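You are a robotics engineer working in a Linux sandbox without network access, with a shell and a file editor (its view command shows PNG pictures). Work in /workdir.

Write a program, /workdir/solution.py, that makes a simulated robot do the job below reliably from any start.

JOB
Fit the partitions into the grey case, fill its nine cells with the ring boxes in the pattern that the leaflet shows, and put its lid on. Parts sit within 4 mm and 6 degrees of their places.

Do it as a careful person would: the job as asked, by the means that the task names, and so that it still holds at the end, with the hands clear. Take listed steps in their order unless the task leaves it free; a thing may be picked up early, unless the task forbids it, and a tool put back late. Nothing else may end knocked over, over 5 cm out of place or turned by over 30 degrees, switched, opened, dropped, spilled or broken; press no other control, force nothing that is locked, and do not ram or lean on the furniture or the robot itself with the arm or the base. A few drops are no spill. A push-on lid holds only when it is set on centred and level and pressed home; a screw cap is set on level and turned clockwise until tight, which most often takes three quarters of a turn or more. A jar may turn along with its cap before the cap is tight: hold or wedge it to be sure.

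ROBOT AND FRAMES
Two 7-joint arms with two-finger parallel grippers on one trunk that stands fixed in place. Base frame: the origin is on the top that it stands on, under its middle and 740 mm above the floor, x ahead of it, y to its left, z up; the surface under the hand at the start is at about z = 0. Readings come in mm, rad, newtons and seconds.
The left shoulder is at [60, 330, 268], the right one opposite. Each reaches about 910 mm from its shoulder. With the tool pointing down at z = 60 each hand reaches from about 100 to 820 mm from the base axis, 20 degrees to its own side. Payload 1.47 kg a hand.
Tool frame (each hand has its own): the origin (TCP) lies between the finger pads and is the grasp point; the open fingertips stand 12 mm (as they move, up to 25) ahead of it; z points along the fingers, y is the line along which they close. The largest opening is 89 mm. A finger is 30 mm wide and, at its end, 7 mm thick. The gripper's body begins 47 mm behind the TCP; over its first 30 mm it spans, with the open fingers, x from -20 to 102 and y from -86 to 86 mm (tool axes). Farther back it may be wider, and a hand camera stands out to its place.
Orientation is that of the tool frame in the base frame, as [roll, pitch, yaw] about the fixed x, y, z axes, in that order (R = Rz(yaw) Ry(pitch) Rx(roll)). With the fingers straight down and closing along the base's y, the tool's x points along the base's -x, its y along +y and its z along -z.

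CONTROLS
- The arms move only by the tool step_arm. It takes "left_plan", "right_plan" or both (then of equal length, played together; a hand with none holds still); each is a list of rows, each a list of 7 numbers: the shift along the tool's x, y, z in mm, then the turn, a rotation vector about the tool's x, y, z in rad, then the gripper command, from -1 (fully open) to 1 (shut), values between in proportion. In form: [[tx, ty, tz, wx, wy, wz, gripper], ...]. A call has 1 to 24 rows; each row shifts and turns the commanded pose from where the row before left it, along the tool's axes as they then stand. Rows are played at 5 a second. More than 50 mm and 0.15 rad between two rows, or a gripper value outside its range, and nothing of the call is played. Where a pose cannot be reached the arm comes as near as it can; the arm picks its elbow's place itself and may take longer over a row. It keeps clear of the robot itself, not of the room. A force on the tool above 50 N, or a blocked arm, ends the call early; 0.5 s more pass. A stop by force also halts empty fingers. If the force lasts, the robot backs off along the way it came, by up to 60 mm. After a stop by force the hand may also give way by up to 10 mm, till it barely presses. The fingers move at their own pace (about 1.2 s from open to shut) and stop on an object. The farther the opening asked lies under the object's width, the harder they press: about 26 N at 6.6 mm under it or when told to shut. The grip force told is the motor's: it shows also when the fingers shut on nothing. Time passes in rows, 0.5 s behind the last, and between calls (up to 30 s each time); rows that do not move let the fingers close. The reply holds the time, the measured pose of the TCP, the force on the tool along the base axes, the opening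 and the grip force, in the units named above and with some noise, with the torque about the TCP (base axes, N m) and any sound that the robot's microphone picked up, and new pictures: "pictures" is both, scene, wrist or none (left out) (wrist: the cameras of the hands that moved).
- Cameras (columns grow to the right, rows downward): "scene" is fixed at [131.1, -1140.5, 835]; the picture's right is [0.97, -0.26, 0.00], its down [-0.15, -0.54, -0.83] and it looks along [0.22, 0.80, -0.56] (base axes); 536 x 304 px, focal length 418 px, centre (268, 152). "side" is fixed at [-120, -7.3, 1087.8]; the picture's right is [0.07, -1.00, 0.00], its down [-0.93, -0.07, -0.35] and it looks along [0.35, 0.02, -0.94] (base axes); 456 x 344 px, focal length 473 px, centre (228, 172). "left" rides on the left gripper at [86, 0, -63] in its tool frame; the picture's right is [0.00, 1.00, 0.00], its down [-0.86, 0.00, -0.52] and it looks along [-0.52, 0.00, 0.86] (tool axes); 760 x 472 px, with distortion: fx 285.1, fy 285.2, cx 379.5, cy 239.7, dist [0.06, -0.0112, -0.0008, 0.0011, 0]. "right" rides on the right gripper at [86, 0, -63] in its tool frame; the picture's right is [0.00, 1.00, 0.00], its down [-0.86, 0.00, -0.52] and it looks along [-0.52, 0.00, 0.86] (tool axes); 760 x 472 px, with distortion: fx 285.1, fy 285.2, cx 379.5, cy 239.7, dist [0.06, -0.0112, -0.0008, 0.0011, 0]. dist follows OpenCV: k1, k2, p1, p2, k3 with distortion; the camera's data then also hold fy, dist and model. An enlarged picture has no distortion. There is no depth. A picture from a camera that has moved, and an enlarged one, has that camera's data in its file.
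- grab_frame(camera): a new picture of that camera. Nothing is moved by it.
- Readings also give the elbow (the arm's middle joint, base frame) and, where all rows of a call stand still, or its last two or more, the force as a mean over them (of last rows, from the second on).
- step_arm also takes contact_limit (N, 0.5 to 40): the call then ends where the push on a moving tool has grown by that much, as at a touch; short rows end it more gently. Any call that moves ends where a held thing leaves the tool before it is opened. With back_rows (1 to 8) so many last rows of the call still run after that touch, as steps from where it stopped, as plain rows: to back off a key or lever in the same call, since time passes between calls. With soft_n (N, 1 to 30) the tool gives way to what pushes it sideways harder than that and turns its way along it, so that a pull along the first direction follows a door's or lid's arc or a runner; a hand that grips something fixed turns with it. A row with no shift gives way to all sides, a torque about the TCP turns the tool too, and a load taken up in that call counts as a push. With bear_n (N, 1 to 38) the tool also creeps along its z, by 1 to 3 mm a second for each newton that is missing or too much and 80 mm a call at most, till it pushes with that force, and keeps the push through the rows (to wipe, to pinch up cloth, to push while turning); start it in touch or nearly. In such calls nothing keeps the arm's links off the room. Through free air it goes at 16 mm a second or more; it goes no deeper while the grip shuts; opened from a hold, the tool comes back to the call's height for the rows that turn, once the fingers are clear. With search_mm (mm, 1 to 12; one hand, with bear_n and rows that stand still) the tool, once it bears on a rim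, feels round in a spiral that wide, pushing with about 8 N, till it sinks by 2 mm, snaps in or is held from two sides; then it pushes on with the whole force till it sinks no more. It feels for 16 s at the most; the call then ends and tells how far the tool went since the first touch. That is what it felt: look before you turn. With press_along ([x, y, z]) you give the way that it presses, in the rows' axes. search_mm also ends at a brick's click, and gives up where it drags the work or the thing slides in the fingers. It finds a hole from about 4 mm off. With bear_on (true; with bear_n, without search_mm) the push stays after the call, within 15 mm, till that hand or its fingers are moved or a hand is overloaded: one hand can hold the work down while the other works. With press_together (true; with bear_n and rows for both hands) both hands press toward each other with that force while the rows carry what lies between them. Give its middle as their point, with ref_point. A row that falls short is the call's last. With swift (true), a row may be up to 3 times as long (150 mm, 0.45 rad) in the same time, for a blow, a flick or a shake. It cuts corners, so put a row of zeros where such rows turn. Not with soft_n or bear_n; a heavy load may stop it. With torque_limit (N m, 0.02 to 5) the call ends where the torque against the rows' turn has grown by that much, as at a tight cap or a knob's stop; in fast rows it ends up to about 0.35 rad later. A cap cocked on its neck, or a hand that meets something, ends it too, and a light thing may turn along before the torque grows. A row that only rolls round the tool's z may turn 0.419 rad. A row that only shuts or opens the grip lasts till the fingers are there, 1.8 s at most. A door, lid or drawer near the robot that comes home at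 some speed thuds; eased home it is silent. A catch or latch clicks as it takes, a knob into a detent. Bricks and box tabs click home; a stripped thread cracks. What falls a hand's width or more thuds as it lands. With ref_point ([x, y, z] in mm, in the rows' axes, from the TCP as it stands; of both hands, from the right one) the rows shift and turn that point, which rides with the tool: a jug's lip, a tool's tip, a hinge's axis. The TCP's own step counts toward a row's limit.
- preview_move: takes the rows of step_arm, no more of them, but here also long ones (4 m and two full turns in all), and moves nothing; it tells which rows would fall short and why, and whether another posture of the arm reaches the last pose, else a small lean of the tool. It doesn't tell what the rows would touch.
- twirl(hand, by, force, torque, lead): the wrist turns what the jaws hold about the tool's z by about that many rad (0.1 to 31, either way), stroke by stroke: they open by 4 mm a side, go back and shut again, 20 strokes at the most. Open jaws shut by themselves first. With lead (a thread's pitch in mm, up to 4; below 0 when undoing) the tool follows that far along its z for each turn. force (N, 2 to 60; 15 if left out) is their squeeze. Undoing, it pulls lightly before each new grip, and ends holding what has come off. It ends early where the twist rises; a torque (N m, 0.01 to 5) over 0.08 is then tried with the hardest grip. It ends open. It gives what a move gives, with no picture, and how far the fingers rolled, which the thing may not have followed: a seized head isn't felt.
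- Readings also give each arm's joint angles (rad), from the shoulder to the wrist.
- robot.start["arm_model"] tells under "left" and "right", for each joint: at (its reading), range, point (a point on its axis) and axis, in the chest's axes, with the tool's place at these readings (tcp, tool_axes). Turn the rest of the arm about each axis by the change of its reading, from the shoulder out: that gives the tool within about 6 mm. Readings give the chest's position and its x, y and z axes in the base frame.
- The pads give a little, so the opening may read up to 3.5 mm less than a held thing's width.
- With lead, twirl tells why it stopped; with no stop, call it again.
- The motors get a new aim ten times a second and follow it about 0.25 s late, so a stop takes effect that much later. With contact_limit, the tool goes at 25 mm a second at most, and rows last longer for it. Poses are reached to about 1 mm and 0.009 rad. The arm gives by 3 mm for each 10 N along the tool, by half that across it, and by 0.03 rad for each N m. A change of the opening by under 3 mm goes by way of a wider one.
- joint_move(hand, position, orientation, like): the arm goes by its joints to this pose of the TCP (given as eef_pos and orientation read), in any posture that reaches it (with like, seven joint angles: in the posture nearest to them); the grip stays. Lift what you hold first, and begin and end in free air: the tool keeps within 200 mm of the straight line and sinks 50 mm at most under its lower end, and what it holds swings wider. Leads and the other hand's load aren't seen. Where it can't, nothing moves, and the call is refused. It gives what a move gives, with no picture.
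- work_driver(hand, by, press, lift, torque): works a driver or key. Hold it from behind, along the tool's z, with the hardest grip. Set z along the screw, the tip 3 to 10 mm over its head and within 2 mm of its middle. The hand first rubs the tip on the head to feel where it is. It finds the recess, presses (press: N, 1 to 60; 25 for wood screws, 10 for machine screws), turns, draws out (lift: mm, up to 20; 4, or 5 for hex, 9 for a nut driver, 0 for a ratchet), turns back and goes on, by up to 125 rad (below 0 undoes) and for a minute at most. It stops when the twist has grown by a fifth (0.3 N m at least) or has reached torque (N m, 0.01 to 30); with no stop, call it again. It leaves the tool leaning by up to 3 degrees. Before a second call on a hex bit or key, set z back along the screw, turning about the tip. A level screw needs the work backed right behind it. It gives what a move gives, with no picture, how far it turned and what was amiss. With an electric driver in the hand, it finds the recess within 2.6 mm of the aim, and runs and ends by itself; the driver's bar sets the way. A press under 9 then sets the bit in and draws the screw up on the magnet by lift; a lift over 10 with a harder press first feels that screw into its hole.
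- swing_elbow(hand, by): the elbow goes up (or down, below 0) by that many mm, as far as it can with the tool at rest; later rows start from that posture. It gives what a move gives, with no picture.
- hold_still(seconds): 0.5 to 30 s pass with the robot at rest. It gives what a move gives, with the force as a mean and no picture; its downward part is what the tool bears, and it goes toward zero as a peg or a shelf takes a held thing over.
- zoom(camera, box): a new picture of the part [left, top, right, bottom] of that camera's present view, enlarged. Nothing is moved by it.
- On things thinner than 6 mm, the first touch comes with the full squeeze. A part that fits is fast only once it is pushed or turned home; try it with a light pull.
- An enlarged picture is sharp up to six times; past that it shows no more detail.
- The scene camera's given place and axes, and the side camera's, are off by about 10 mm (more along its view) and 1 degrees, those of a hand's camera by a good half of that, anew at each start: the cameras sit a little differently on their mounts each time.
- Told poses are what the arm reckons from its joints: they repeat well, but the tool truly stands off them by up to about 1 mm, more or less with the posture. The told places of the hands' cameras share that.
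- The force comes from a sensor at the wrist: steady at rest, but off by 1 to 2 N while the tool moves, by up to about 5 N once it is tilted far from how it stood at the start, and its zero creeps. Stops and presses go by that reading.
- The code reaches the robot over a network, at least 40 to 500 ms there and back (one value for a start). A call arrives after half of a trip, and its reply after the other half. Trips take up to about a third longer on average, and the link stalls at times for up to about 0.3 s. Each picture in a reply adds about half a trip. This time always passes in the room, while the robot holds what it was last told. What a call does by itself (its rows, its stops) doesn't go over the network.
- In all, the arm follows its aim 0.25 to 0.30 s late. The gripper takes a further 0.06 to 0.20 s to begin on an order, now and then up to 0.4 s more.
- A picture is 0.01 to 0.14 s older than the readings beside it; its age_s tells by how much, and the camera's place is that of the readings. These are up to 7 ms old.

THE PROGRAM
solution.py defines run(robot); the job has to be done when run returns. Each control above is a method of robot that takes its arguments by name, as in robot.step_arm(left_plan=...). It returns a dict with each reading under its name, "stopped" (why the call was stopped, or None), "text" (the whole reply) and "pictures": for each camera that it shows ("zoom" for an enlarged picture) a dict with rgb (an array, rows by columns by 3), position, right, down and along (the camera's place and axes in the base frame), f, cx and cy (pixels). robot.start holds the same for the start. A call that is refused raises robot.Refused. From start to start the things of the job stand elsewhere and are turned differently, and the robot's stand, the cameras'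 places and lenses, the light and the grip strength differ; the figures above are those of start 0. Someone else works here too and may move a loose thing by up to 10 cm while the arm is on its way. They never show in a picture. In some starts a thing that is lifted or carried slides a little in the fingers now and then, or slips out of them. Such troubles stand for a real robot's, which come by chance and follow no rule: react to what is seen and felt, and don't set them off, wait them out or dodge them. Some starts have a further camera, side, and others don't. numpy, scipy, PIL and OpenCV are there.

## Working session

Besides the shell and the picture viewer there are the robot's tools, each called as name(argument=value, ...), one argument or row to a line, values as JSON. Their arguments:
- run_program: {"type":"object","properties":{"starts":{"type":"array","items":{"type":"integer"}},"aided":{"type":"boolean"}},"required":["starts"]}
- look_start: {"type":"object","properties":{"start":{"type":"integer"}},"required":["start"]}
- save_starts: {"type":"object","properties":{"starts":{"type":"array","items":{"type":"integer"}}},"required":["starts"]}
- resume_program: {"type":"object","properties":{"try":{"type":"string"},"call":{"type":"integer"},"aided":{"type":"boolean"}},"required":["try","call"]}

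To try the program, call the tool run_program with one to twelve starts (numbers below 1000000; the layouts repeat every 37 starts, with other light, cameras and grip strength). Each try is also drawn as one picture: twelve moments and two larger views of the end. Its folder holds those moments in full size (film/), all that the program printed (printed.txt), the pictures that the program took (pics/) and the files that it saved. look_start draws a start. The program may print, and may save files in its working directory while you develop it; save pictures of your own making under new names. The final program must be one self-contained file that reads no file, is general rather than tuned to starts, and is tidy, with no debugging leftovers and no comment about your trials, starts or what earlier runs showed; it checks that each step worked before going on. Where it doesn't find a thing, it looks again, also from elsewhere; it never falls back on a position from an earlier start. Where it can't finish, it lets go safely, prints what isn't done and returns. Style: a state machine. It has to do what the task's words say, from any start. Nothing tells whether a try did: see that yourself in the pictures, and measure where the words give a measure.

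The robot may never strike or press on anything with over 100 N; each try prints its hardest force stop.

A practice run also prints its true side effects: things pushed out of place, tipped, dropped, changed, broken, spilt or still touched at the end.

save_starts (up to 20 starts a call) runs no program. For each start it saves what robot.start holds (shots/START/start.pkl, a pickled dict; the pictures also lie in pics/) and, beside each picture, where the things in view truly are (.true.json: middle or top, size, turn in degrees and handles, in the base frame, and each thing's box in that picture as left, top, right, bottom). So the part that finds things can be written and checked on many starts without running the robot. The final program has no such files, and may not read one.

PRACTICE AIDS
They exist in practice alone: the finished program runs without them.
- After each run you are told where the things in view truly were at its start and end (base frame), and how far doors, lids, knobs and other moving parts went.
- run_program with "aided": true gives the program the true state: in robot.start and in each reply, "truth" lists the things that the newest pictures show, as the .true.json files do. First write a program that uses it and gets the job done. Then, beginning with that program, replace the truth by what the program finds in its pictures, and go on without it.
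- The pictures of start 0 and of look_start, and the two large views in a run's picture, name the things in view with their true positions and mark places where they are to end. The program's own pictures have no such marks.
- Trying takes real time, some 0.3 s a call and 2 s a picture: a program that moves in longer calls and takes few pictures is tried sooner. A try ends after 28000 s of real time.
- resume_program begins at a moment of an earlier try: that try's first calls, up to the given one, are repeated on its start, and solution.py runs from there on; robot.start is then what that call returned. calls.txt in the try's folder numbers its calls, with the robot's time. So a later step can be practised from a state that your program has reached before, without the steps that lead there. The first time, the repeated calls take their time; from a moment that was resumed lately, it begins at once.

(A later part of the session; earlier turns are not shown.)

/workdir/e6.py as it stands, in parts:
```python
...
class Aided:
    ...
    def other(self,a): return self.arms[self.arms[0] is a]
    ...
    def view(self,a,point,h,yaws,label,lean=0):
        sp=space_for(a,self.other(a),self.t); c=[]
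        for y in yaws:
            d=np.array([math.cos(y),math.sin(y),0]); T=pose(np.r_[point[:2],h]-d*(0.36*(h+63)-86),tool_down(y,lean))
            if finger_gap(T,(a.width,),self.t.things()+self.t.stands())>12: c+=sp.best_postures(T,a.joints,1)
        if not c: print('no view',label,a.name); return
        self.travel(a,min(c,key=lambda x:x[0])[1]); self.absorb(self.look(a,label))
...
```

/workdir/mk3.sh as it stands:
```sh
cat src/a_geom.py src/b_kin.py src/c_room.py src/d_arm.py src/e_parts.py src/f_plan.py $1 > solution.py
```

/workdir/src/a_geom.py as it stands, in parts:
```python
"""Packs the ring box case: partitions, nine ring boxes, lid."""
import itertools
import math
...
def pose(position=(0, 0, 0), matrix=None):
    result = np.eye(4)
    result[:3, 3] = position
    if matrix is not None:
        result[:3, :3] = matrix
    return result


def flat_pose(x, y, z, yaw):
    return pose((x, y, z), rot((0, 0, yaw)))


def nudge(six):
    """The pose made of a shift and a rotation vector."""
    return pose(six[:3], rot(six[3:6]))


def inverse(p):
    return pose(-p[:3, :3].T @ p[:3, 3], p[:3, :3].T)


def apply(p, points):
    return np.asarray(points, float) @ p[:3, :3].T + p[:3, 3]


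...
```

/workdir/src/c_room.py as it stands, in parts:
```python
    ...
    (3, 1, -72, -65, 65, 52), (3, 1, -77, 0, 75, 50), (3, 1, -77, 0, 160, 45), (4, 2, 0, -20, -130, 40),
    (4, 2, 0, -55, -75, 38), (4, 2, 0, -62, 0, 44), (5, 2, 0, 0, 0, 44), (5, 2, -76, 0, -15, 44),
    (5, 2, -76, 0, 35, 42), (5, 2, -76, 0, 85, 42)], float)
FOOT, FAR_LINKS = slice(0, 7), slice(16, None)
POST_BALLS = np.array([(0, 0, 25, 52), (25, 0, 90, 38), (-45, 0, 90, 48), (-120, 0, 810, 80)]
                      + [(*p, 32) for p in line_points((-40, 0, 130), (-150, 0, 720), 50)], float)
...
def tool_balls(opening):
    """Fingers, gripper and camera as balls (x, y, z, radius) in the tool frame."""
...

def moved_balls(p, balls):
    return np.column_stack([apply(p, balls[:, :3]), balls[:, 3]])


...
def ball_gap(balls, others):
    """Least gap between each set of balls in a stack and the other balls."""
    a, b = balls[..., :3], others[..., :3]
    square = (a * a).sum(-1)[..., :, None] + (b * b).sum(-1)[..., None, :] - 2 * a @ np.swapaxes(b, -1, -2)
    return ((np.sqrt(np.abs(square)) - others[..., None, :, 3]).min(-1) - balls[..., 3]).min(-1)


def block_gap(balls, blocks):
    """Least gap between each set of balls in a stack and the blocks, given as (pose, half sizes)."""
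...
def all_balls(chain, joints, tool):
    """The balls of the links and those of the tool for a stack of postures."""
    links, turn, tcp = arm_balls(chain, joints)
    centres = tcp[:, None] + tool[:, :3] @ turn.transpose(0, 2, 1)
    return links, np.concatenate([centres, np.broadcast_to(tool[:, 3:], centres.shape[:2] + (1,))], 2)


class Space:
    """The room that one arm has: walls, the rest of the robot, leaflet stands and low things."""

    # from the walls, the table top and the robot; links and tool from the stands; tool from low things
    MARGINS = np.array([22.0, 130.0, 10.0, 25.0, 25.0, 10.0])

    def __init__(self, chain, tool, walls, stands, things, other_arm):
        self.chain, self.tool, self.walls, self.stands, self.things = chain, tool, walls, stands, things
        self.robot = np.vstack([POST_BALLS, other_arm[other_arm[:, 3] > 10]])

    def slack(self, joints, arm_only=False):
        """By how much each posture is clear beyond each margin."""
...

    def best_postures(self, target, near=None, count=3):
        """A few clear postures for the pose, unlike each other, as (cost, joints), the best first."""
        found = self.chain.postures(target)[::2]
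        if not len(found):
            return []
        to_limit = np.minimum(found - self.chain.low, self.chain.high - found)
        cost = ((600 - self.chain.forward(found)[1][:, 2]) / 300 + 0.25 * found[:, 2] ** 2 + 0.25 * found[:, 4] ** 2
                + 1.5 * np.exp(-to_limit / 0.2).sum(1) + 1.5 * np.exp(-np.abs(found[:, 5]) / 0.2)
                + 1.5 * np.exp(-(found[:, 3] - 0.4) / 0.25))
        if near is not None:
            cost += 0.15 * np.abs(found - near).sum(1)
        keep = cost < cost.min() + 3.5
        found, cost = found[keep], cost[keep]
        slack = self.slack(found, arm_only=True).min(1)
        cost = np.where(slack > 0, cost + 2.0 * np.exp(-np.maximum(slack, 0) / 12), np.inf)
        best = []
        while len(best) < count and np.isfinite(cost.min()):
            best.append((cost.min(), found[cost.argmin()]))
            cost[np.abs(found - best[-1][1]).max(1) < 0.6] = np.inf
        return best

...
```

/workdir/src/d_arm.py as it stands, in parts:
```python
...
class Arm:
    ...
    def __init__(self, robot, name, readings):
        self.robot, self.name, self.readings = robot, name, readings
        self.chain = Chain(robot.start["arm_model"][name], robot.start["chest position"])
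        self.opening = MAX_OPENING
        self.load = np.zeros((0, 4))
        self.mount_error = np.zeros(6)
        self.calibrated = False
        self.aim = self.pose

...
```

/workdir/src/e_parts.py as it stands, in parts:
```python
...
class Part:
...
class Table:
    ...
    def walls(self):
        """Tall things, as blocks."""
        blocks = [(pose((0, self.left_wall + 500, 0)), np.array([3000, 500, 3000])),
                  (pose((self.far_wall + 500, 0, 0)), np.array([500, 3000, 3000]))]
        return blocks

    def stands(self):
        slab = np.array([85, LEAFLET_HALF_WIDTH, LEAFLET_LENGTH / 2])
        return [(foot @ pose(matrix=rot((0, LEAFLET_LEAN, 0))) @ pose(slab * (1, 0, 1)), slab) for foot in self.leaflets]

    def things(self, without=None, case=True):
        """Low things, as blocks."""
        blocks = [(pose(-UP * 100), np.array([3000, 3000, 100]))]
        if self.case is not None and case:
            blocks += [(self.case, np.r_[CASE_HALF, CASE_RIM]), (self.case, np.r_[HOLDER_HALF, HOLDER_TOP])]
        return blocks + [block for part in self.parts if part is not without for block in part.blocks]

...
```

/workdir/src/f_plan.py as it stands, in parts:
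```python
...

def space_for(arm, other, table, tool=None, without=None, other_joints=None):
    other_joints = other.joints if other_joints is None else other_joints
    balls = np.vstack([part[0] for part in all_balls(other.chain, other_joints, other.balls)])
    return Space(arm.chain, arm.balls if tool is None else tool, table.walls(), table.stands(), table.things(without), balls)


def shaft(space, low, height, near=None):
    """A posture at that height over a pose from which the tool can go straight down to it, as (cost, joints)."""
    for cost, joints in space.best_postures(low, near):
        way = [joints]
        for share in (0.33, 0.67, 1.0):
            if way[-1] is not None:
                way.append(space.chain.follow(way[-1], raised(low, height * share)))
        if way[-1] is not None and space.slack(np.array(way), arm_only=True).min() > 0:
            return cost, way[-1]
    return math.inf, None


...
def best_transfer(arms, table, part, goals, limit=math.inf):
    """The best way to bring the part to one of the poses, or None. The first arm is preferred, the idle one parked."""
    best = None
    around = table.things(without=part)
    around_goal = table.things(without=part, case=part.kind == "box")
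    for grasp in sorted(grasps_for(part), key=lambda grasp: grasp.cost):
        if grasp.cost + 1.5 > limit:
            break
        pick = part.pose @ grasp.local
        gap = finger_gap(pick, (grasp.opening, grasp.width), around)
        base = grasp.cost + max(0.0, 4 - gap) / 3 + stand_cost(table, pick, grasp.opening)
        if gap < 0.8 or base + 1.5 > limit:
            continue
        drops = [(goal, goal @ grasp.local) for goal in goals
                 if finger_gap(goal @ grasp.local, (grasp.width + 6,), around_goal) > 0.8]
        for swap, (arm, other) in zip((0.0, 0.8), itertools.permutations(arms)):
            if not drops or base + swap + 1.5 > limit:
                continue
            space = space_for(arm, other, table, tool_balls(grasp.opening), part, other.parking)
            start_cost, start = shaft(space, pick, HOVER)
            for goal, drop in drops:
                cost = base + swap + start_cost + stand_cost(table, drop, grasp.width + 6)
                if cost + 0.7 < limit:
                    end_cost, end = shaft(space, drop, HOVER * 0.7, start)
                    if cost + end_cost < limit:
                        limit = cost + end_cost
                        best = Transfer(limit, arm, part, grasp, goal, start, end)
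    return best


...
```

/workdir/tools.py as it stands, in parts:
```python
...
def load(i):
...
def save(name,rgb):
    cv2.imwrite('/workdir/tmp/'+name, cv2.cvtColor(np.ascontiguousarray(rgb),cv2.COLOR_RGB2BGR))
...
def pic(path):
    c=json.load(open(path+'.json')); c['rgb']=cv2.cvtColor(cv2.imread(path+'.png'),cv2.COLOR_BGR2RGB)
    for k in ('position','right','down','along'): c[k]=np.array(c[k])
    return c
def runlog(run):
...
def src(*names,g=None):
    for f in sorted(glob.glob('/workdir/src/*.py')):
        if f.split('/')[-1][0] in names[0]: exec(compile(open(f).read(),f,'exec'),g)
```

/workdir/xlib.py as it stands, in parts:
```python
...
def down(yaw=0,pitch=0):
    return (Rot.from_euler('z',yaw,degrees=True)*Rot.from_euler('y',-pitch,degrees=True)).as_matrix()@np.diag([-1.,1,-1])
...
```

View /workdir/tmp/m1.png

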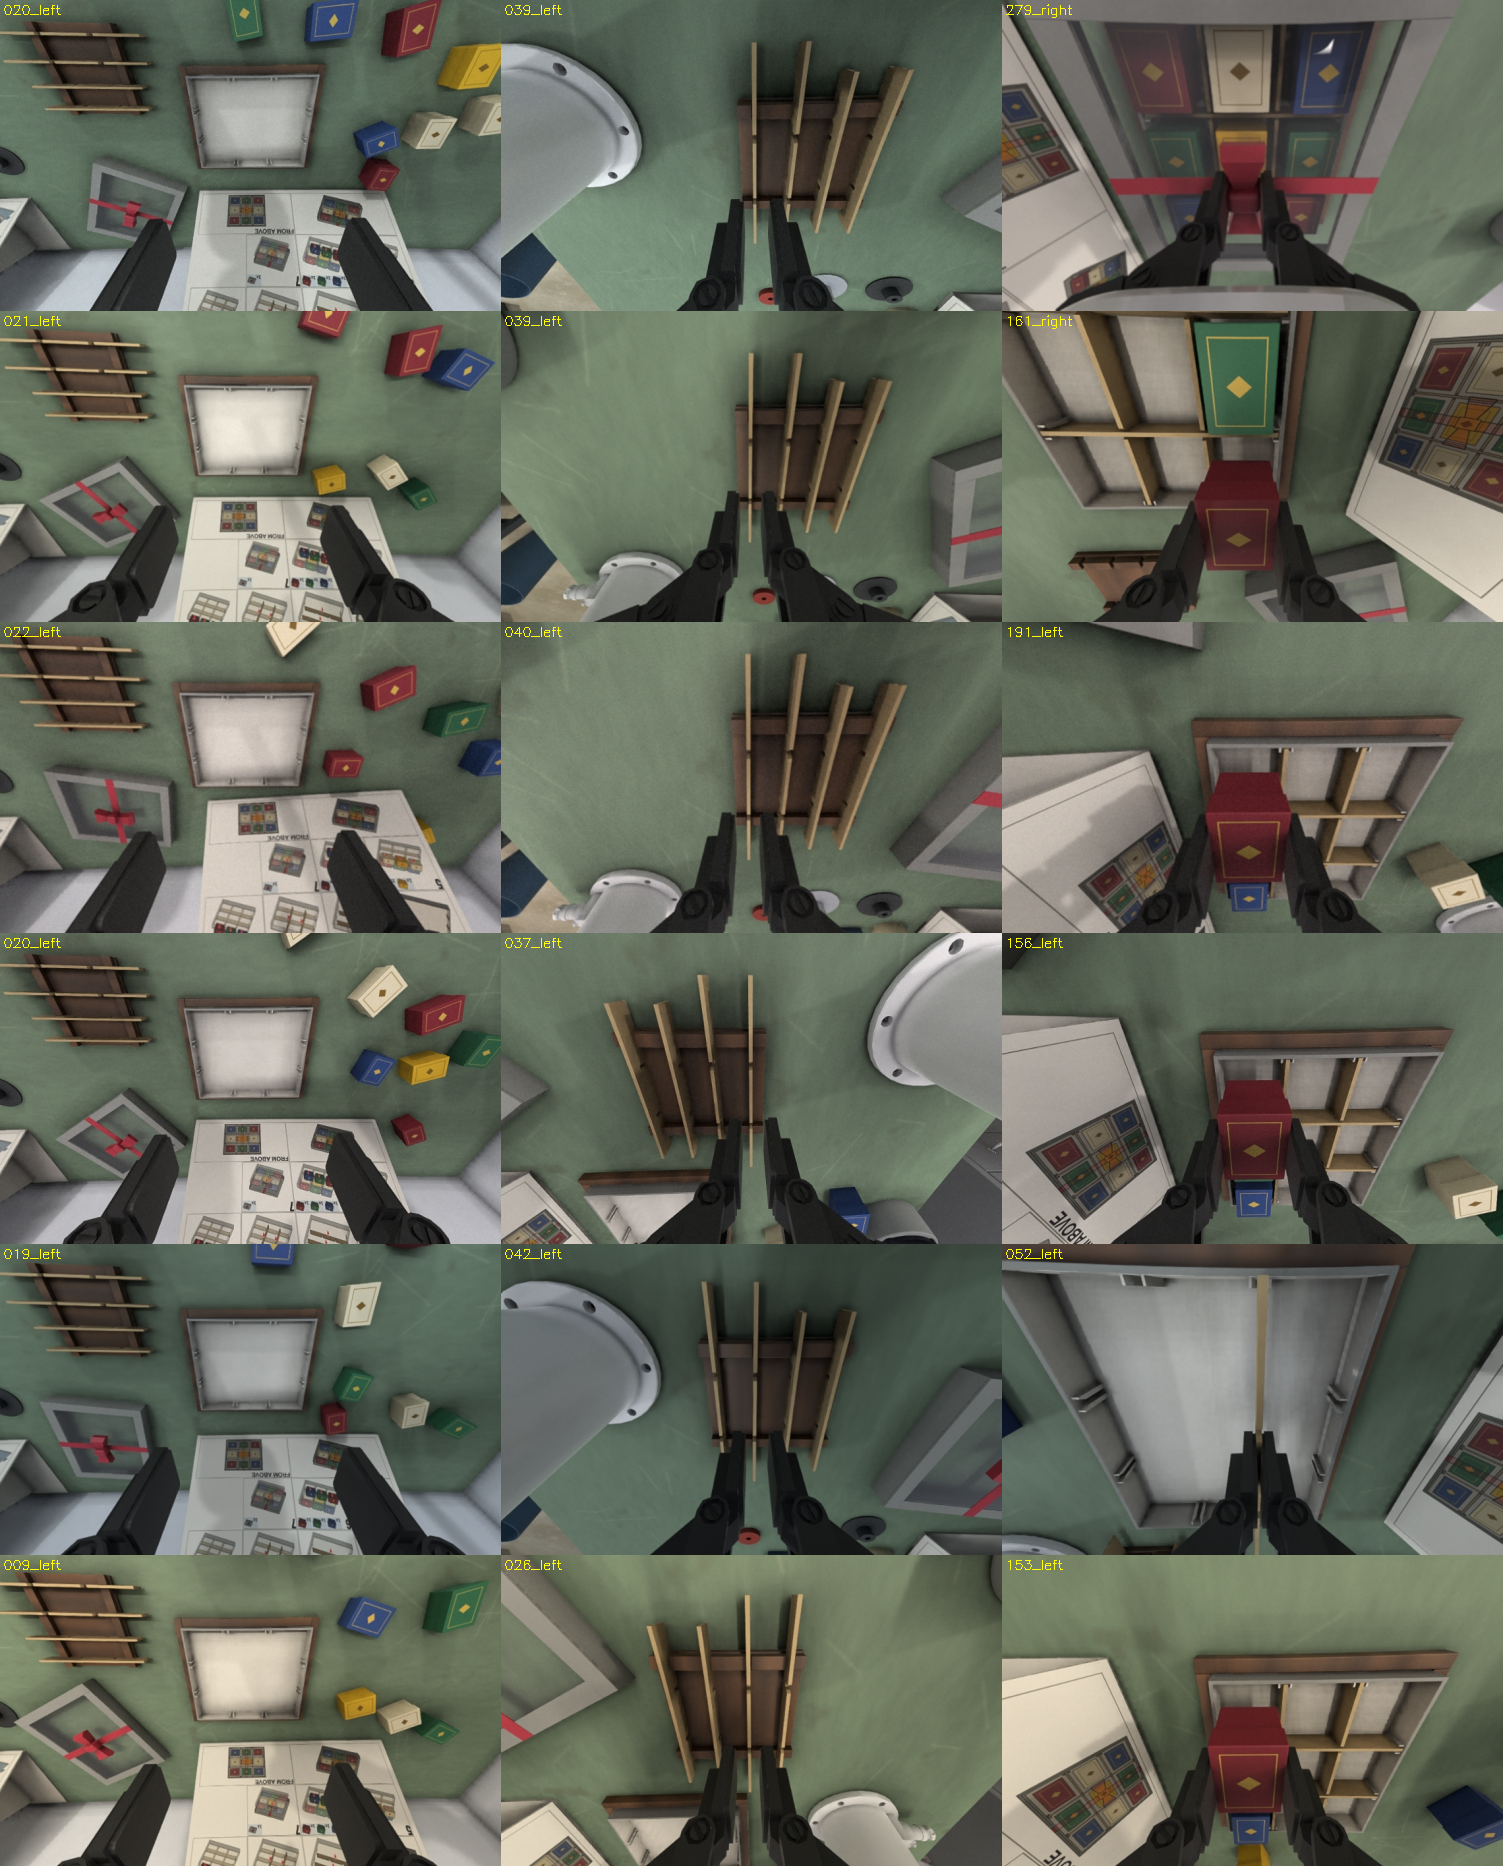

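```bash
cd /workdir; python3 - <<'E'
p='src/c_room.py'; s=open(p).read()
s=s.replace("(4, 2, 0, -62, 0, 44), (5, 2, 0, 0, 0, 44)","(4, 2, 0, -62, 0, 44), (5, 2, 0, 0, 0, 52)")
s=s.replace('''def moved_balls(p, balls):''','''def hull_balls(opening):
    """The rougher shape by which the robot keeps the tool clear of itself."""
    side = np.array([(0, opening / 2, 12, 18), (0, opening / 2 + 6, -20, 20), (0, 62, -58, 26), (0, 42, -100, 40)], float)
    return np.vstack([side, side * (1, -1, 1, 1), [(0, 0, -140, 44), (86, 0, -71, 28), (55, 0, -115, 25)]])


def moved_balls(p, balls):''')
a=s.index('    # from the walls, the table top'); b=s.index('    def best_postures')
s=s[:a]+'''    # from the walls, the table top, the post, the arms; links and tool from the stands; tool from low things
    MARGINS = np.array([22.0, 130.0, 5.0, 26.0, 25.0, 25.0, 10.0])

    def __init__(self, chain, opening, load, walls, stands, things, other_arm):
        self.chain, self.walls, self.stands, self.things, self.other_arm = chain, walls, stands, things, other_arm
        rough = np.vstack([hull_balls(opening), load[::3]])
        self.tool, self.rough = np.vstack([rough, tool_balls(opening), load]), len(rough)

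    def slack(self, joints, arm_only=False):
        """By how much each posture is clear beyond each margin."""
        links, tool = all_balls(self.chain, joints, self.tool[:self.rough] if arm_only else self.tool)
        moving, rough, fine = links[:, FOOT.stop - 1:], tool[:, :self.rough], tool[:, self.rough:]
        both = np.concatenate([moving, rough], 1)
        arms = np.min([ball_gap(np.concatenate([links[:, FAR_LINKS], rough], 1), links[:, FOOT]),
                       ball_gap(rough, links[:, 7:18]) + 16, ball_gap(both, self.other_arm)], 0)
        gaps = [block_gap(both, self.walls), moving[:, :, 2].min(1), ball_gap(both, POST_BALLS), arms,
                block_gap(moving, self.stands)]
        if not arm_only:
            gaps += [block_gap(fine, self.stands), block_gap(fine, self.things)]
        return np.column_stack(gaps) - self.MARGINS[:len(gaps)]

'''+s[b:]
s=s.replace("1.5 * np.exp(-np.abs(found[:, 5]) / 0.2)","3.0 * np.exp(-np.abs(found[:, 5]) / 0.2)")
open(p,'w').write(s)
p='src/f_plan.py'; s=open(p).read()
a=s.index('def space_for'); b=s.index('def shaft')
s=s[:a]+'''def space_for(arm, other, table, opening=None, without=None, other_joints=None):
    other_joints = other.joints if other_joints is None else other_joints
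    balls = np.vstack([part[0] for part in all_balls(other.chain, other_joints, hull_balls(other.width))])
    return Space(arm.chain, arm.width if opening is None else opening, arm.load,
                 table.walls(), table.stands(), table.things(without), balls)


'''+s[b:]
s=s.replace("tool_balls(grasp.opening), part, other.parking","grasp.opening, part, other.parking")
open(p,'w').write(s)
E
export OMP_NUM_THREADS=1 OPENBLAS_NUM_THREADS=1; python3 t_plan.py $(seq 0 36) | grep "NONE\|@\|lean"
cat > t_c.py <<'E'
from tools import *
src('abcdef',g=globals())
np.set_printoptions(precision=2,suppress=True,linewidth=200)
R=['009_start0','010_start2','010_start6','010_start7','010_start15','010_start16','010_start20']
def table_uv(rgb):
    s=cv2.resize(rgb,None,fx=.25,fy=.25,interpolation=cv2.INTER_AREA).reshape(-1,3).astype(float)+2
    uv=np.log(s[:,[0,2]]/s[:,1:2]); g=-uv.mean(1); k=(g>0.11)&(g<0.45)&(s[:,1]>45)&(uv[:,0]<-0.02)
    return np.median(uv[k],0),k.mean(),np.median(s[k,1])
for r in R:
  for arm in ('left','right'):
    L=[x for x in runlog(r) if x['arm']==arm]
    if not L: continue
    U=np.array([np.r_[table_uv(pic(x['file'])['rgb'])] for x in L[::3]])
    print(r,arm,np.median(U,0),U.std(0))
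U=[]
for i in range(37):
    s,T=load(i)
    for h in ('left','right'): U.append(np.r_[table_uv(s['pictures'][h]['rgb'])])
U=np.array(U); print(U.min(0),np.median(U,0),U.max(0))
E
python3 t_c.py
```

```text
1 l1.8 l2.6 l1.8 l2.0 l1.0 r2.3 r1.3 r1.2 r2.0 r1.5 r1.9 r3.7/lean14 l2.1 r1.8 1s
4 l1.8 l2.6 l1.9 l2.0 l1.2 l1.5 l1.4 l1.2 l1.5 l1.8 r2.1 r1.4 r5.6/lean14/54@[171. 319.] r1.0 1s
6 l1.3 l1.7 l2.3 l1.4 l2.4 l1.2 l3.0/lean14 l1.4 l1.1 l4.8/lean26/54@[133. 464.] r3.0/54 r1.5 r2.0 r1.2 2s
7 l1.3 l1.7 l2.3 l1.4 l1.2 l1.6 l1.3 l1.6 l4.4/lean14/54@[584. 537.] r1.9 r2.3 r2.6/54 l5.2/lean26@[109. 462.] l1.5 1s
8 l1.3 l1.4 l1.5 l1.4 l1.3 l1.2 l1.5 l2.2 l1.7 l4.2@[218. 411.] l1.6 l1.9 l1.4 r1.8 1s
12 l2.7 l3.3 r2.8 r2.6 r1.2 r2.0 r1.3 r1.3 r1.3 NONE:cream ring box at (0, -68) in the case[array([121., 243.])] l2.8 l1.1 l1.7 r2.2 2s
13 l1.3 l1.7 l2.1 l1.4 l1.2 l1.4 l1.8 l1.6 l1.3 r1.9 r2.1 r1.7 l3.8/lean14 l1.7 1s
14 l2.1 l3.9 l1.7 l1.5 l1.7 l1.3 l1.8 l1.6 r2.3 r1.4 r3.9/lean14 r1.9 r3.3/54 r1.1 1s
15 l1.4 l1.8 l1.6 l1.6 l1.3 l1.5 l2.2 l1.7 l1.4 l2.0 l2.4/54 r2.0 l3.9/lean14 r1.9 1s
16 r6.1@[ 213. -365.] r6.9/lean36@[ 179. -365.] r3.1 l4.2/lean14@[ 247. -365.] l1.2 l1.3 l1.4 l1.5 r4.6/54@[ 39. 195.] r2.1 r1.5 l2.7 l3.7/lean14 r2.0 4s
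17 l1.3 l1.4 l1.5 l1.5 l2.1/54 l1.1 r2.7 r1.4 l2.2 l1.5 l4.3/lean26@[152. 227.] l1.5 l2.3 r1.8 1s
19 l1.8 l2.6 l1.9 l2.0 l1.3 l1.8 l2.2 r1.8 r1.4 r4.0/lean14@[225. 394.] r2.4 r2.4/54 l2.8 r2.3 1s
20 l2.5 l3.5/lean14 l2.2 l2.6 l1.7 l1.5 l2.0 l1.5 l1.7 l1.9 l4.1/lean26@[ 17. 454.] l3.8 l4.7/lean26@[111. 466.] l1.6 2s
21 l2.1 l3.9 l1.7 l1.5 l1.8 r2.2 r1.4 r2.0 r1.3 l2.5 r3.7/54 l3.7/lean14 r2.1 r1.1 1s
23 l1.3 l1.4 l1.5 l1.4 l1.2 l1.4 r2.0 r1.4 r1.1 r1.8 l5.2/lean14/54@[186. 443.] l2.0 l1.7 r1.8 1s
24 l4.5@[ 213. -315.] l7.6/lean14@[ 179. -315.] l1.9 l1.9 l1.1 l1.8 l1.5 l1.3 l1.2 r2.7 r1.2 r4.5/lean14/54@[110. 228.] l3.7/lean14 r1.8 3s
27 l1.8 l2.6 l1.9 l2.0 l1.5 l1.3 l1.4 l1.2 l1.2 l3.2/lean14 l2.3/54 l1.6 l2.1/54 r1.8 1s
28 l1.4 l1.8 l1.6 l1.6 l1.3 l1.5 l1.3 l1.2 l1.6 l1.3 r2.2 l3.6/lean14 l1.7 r2.0 1s
29 l2.1 l4.0 l1.7 l1.5 r3.2/54 l2.2 l2.2 l1.4 l1.4 l2.0 r3.0 l2.9 l4.6/lean26@[140. 448.] r1.8 2s
30 l4.5@[ 213. -315.] l7.6/lean14@[ 179. -315.] l1.9 l1.9 l1.5 l2.4 r2.6 r1.2 r1.5 r1.6 r4.1/lean14@[174. 305.] l3.6 l2.4/54 r1.9 3s
34 l1.8 l2.6 l1.9 l2.0 l1.5 l1.3 l1.6 l1.0 l1.5 r2.8 l4.2/54@[281. 425.] r2.2 r1.4 r1.0 1s
35 l2.1 l4.0 l1.7 l1.5 l2.2 l1.6 l1.5 l1.6 l3.8/lean26 l2.0/54 r4.1/lean14@[ 42. 197.] r1.4 r2.4 r1.0 2s
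36 l1.8 l2.6 l1.9 l2.0 l1.0 l1.2 r2.6 r1.1 r1.2 r5.1/lean14@[ 95. 232.] r2.5 r1.1 r3.7/54 r0.9 2s
009_start0 left [ -0.14  -0.15   0.52 107.5 ] [0.   0.   0.18 8.65]
009_start0 right [-0.14 -0.15  0.41 94.  ] [ 0.01  0.01  0.18 11.99]
010_start2 left [-0.17 -0.16  0.39 98.  ] [0.   0.01 0.16 9.84]
010_start2 right [ -0.11  -0.17   0.47 100.  ] [0.   0.   0.14 8.58]
010_start6 left [ -0.14  -0.2    0.48 117.  ] [0.   0.   0.15 8.89]
010_start6 right [ -0.11  -0.21   0.39 104.  ] [0.   0.   0.06 2.86]
010_start7 left [ -0.1   -0.17   0.5  104.  ] [ 0.    0.    0.15 10.44]
010_start7 right [-0.11 -0.2   0.42 63.5 ] [0.   0.01 0.16 4.99]
010_start15 left [ -0.12  -0.17   0.55 108.  ] [0.   0.   0.14 6.28]
010_start15 right [ -0.17  -0.13   0.35 130.5 ] [0.01 0.01 0.09 8.63]
010_start16 left [-0.19 -0.14  0.39 84.5 ] [0.  0.  0.1 5.5]
010_start16 right [ -0.19  -0.11   0.37 103.5 ] [0.   0.   0.06 7.5 ]
010_start20 left [ -0.1   -0.24   0.5  104.  ] [0.   0.01 0.16 9.66]
010_start20 right [ -0.13  -0.18   0.43 123.  ] [0. 0. 0. 0.]
[-0.21 -0.25  0.24 64.  ] [-0.14 -0.18  0.32 99.  ] [ -0.07  -0.11   0.47 125.  ]
```

```bash
cd /workdir; cat > src/g_view.py <<'E'


# ---------------------------------------------------------------- pictures

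TABLE_TINT = np.array([-0.14, -0.18])


def tint_of(rgb):
    """Red and blue against green, as logarithms: the same in light and in shade."""
    level = np.log(rgb + 3.0)
    return level[..., ::2] - level[..., 1:2]


def white_balance(rgb):
    """Gains that give the green table top its usual tint."""
    small = cv2.resize(rgb, None, fx=0.25, fy=0.25, interpolation=cv2.INTER_AREA).reshape(-1, 3)
    tint = tint_of(small.astype(float))
    green = (np.abs(tint.mean(1) + 0.25) < 0.16) & (tint[:, 0] < -0.02) & (small[:, 1] > 40)
    red, blue = np.exp(TABLE_TINT - np.median(tint[green], 0)) if green.mean() > 0.02 else (1, 1)
    return np.array([red, 1, blue], np.float32)


class View:
    """A picture of a hand camera, with where it was taken from."""

    def __init__(self, picture, arm):
        if arm.gains is None:
            arm.gains = white_balance(picture["rgb"])
        self.arm, self.tool, self.width = arm, arm.pose, arm.width
        self.rgb = cv2.GaussianBlur(picture["rgb"].astype(np.float32) * arm.gains, (0, 0), 0.7)
        left, _, right = np.linalg.svd(np.array([picture["right"], picture["down"], picture["along"]], float).T)
        self.told = pose(picture["position"], left @ right)
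        self.focal = np.array([picture["f"], picture.get("fy", picture["f"])])
        self.centre = np.array([picture["cx"], picture["cy"]])
        self.dist = np.array(picture.get("dist", np.zeros(5)), float)

    @property
    def camera(self):
        return self.told @ nudge(self.arm.mount_error)

    @property
    def eye(self):
        return self.camera[:3, 3]

    def pixels(self, points, camera=None):
        """Where the points show; far outside the picture for those that are behind or beside the camera."""
        local = apply(inverse(self.camera if camera is None else camera), points)
        depth = np.maximum(local[..., 2], 1e-3)
        x, y = local[..., 0] / depth, local[..., 1] / depth
        square = np.minimum(x * x + y * y, 3.0)
        k1, k2, p1, p2, k3 = self.dist
        gain = 1 + square * (k1 + square * (k2 + square * k3))
        x, y = np.clip(x, -3, 3), np.clip(y, -3, 3)
        return np.stack([x * gain + 2 * p1 * x * y + p2 * (square + 2 * x * x),
                         y * gain + 2 * p2 * x * y + p1 * (square + 2 * y * y)], -1) * self.focal + self.centre

    def rays(self, pixels):
        matrix = np.array([[self.focal[0], 0, self.centre[0]], [0, self.focal[1], self.centre[1]], [0, 0, 1]])
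        flat = cv2.undistortPoints(np.asarray(pixels, float).reshape(-1, 1, 2), matrix, self.dist)[:, 0]
        return np.column_stack([flat, np.ones(len(flat))]) @ self.camera[:3, :3].T

    def on_level(self, pixels, z):
        """Where the pixels' rays meet the level z; nan for those that do not go down."""
        rays = self.rays(pixels)
        return self.eye + rays * ((z - self.eye[2]) / np.where(rays[:, 2] < -0.05, rays[:, 2], np.nan))[:, None]

    @functools.cached_property
    def clear(self):
        """1 where the picture shows something other than the hand's own fingers."""
        balls = moved_balls(self.tool, hull_balls(self.width)[:8])
        near = np.zeros(self.rgb.shape[:2], np.uint8)
        for ball, pixel in zip(balls, self.pixels(balls[:, :3])):
            radius = self.focal[0] * 1.5 * (ball[3] + 6) / np.linalg.norm(ball[:3] - self.eye)
            cv2.circle(near, tuple(int(value) for value in pixel), int(radius), 1, -1)
        smooth = cv2.blur(self.rgb, (3, 3))
        brightest = smooth.max(2)
        dark = (brightest < 0.52 * np.median(self.rgb[::4, ::4, 1])) & (brightest - smooth.min(2) < 5 + 0.1 * brightest)
        fingers = cv2.morphologyEx(near & dark, cv2.MORPH_CLOSE, np.ones((3, 3)))
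        return 1 - cv2.dilate(cv2.morphologyEx(fingers, cv2.MORPH_OPEN, np.ones((5, 5))), np.ones((5, 5))).astype(np.float32)

    def at(self, pixels):
        """The colours at an array of pixels, and which of them are in clear view."""
        grid = pixels.reshape(-1, pixels.shape[-2], 2).astype(np.float32)
        colours = cv2.remap(self.rgb, grid, None, cv2.INTER_LINEAR).reshape(pixels.shape[:-1] + (3,))
        return colours, cv2.remap(self.clear, grid, None, cv2.INTER_LINEAR).reshape(pixels.shape[:-1]) > 0.99

    def sample(self, points):
        return self.at(self.pixels(points))


class Sheet:
    """A grid on a level plane: rows run along x, columns along y."""

    def __init__(self, centre, half, step):
        self.step = step
        offsets = [np.arange(-h, h + 0.01, step) for h in np.broadcast_to(half, 2)]
        self.points = np.stack([*np.meshgrid(*offsets, indexing="ij"), np.zeros([len(o) for o in offsets])], -1) + centre

    def peaks(self, score, least, spacing):
        """Row and column of the local maxima, the highest first."""
        size = int(spacing / self.step) | 1
        found = np.argwhere((score >= cv2.dilate(score, np.ones((size, size)))) & (score > least))
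        return [tuple(cell) for cell in found[np.argsort(-score[tuple(found.T)])]]
E
sed -i 's/^import itertools/import functools\nimport itertools/' src/a_geom.py
sed -i 's/        self.calibrated = False/        self.calibrated = False\n        self.gains = None/' src/d_arm.py
cat > dev.py <<'E'
import os; os.environ['OMP_NUM_THREADS']='1'; os.environ['OPENBLAS_NUM_THREADS']='1'
from tools import *
import time,sys
src('abcdefghi',g=globals())
np.set_printoptions(precision=2,suppress=True,linewidth=200)
RUNS=['009_start0','010_start2','010_start6','010_start7','010_start15','010_start16','010_start20']
class FakeArm:
    def __init__(s,name): s.name=name; s.gains=None; s.mount_error=np.zeros(6)
def views(run,cal=True):
    arms={h:FakeArm(h) for h in ('left','right')}; L=runlog(run)
    if cal and os.path.exists(f'/workdir/runs/{run}/cal.pkl'):
        for h,m in pickle.load(open(f'/workdir/runs/{run}/cal.pkl','rb')).items(): arms[h].mount_error=m
    for r in L:
        a=arms[r['arm']]
        def mk(r=r,a=a):
            a.pose=r['tool']; a.width=r['width']; return View(dict(r['cam'],rgb=pic(r['file'])['rgb']),a)
        r['view']=mk
        if a.gains is None: mk()
    return L
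def start_views(i):
    s,T=load(i); out=[]
    for h in ('left','right'):
        a=FakeArm(h); a.pose=pose(s[h+'_eef_pos'],Rotation.from_euler('xyz',s[h+'_orientation']).as_matrix()); a.width=88.8
        out.append(View(s['pictures'][h],a))
    return out,T
def true_part(x):
    n=x['name']; c=x['centre']; a=math.radians(x['yaw'])
    if 'partition' in n: return Part(n.split()[0],flat_pose(*c,a))
    if 'ring box' in n: return Part('box',flat_pose(*c,a),n.split()[0])
    if 'window lid' in n: return Part('lid',flat_pose(c[0],c[1],c[2]-10,a))
def true_case(T):
    for x in T:
        if x['name']=='trade case': return flat_pose(*x['centre'][:2],0,math.radians(x['yaw']+90))
def u8(x): return np.clip(x,0,255).astype(np.uint8)
def tile(ims,cols,name,sc=1):
    ims=[cv2.resize(u8(i),None,fx=sc,fy=sc,interpolation=cv2.INTER_AREA if sc<1 else cv2.INTER_CUBIC) for i in ims]
    while len(ims)%cols: ims.append(ims[0]*0)
    save(name,np.vstack([np.hstack(ims[i:i+cols]) for i in range(0,len(ims),cols)]))
E
cat > t_c.py <<'E'
from dev import *
S={}; ims=[]
def add(k,v,P):
    c,ok=v.sample(np.array(P,float)); 
    if ok.all() and np.linalg.norm(np.array(P)[0]-v.eye)<450: m=np.median(c,0); S.setdefault(k,[]).append(np.r_[tint_of(m),m[1]/np.median(v.rgb[::4,::4,1]),m[1]])
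for run in RUNS:
    for n,r in enumerate(views(run)):
        v=r['view']()
        if r['label'] in('hover','down') and n%23==0: ims.append(v.rgb*(0.5+0.5*v.clear[...,None])+(1-v.clear[...,None])*[90,0,90])
        if r['label'] not in('calib','survey','over'): continue
        for x in r['truth']:
            p=true_part(x)
            if p and p.kind=='box' and p.pose[2,3]<21:
                add(p.colour,v,apply(p.pose,[(14,0,20),(-14,0,20),(0,9,20),(0,-9,20),(12,8,20)]))
                e=apply(inverse(p.pose),v.eye)
                if abs(e[0])>120: add(p.colour+' side',v,apply(p.pose,[(27*np.sign(e[0]),y,0) for y in (-8,0,8)]))
            if p and p.kind=='lid': add('lid',v,apply(p.pose,[(97,y,14) for y in(-50,0,50)])); add('ribbon',v,apply(p.pose,[(0,y,14) for y in(-50,-70,70,50)]))
            if p and p.kind=='long' and r['label']=='over' and r['part']=='long partition' and np.linalg.norm(p.pose[:3,3]-r['expect'][:3,3])<3:
                c,ok=v.sample(apply(p.pose,[[(xx,y,11) for y in np.arange(-6,6,.5)] for xx in (-80,-50,0,50,80)])); m=np.median(c[np.arange(5),(c[...,0]-c[...,2]).argmax(1)],0); S.setdefault('tan',[]).append(np.r_[tint_of(m),m[1]/np.median(v.rgb[::4,::4,1]),m[1]])
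        C=true_case(r['truth'])
        if C is not None and r['label']=='calib':
            add('floor',v,apply(C,[(0,0,3),(20,20,3),(-20,0,3)])); add('holder',v,apply(C,[(-92,y,12) for y in(-50,0,50)])); add('rack',v,apply(C,[(x,-255,6) for x in(-119,-85,-51)]))
for k in sorted(S): a=np.array(S[k]); print(k,len(a),*np.percentile(a,[5,50,95],axis=0).T)
tile(ims[:6],2,'m1.png')
E
python3 t_c.py
```

```text
blue 87 [-0.33 -0.22 -0.12] [0.03 0.4  0.5 ] [0.55 0.71 1.02] [ 53.19  72.63 104.67]
blue side 45 [-0.46 -0.38 -0.14] [-0.04  0.48  0.54] [0.22 0.3  0.67] [20.97 32.69 69.14]
cream 72 [0.04 0.05 0.06] [-0.18 -0.15 -0.14] [1.43 1.81 2.06] [127.37 186.09 227.76]
cream side 26 [0.02 0.05 0.06] [-0.24 -0.21 -0.19] [0.71 0.88 1.21] [ 59.7   97.33 136.5 ]
floor 52 [0.02 0.02 0.03] [-0.05 -0.04 -0.03] [1.56 1.72 1.88] [117.04 187.34 215.89]
green 77 [-0.63 -0.48 -0.19] [-0.35 -0.29 -0.2 ] [0.81 0.97 1.25] [ 72.64  98.82 131.07]
green side 40 [-0.75 -0.67 -0.31] [-0.43 -0.35 -0.2 ] [0.29 0.41 0.65] [23.69 43.69 69.46]
holder 39 [0.01 0.12 0.25] [-0.21 -0.12 -0.04] [0.54 0.7  1.13] [ 53.7   78.1  127.41]
lid 14 [-0.    0.    0.01] [-0.03 -0.03 -0.02] [1.01 1.16 1.29] [ 78.19 118.22 149.39]
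rack 26 [0.17 0.2  0.24] [-0.26 -0.15 -0.11] [0.45 0.56 0.63] [39.56 61.66 76.4 ]
red 89 [0.39 0.79 0.95] [-0.15  0.08  0.15] [0.36 0.5  0.9 ] [27.13 53.85 94.23]
red side 57 [0.26 0.99 1.17] [-0.11  0.12  0.18] [0.12 0.18 0.32] [ 8.44 18.14 35.99]
ribbon 12 [-0.07  0.84  1.02] [-0.09  0.12  0.18] [0.45 0.59 0.8 ] [40.58 67.25 90.  ]
tan 13 [0.11 0.13 0.14] [-0.29 -0.28 -0.26] [1.26 1.32 1.45] [122.54 139.8  150.09]
yellow 40 [0.21 0.22 0.24] [-1.24 -1.16 -0.9 ] [1.08 1.37 1.6 ] [121.02 146.9  167.49]
yellow side 24 [0.12 0.24 0.26] [-1.5  -1.34 -0.72] [0.46 0.7  0.91] [47.75 74.31 91.36]
```

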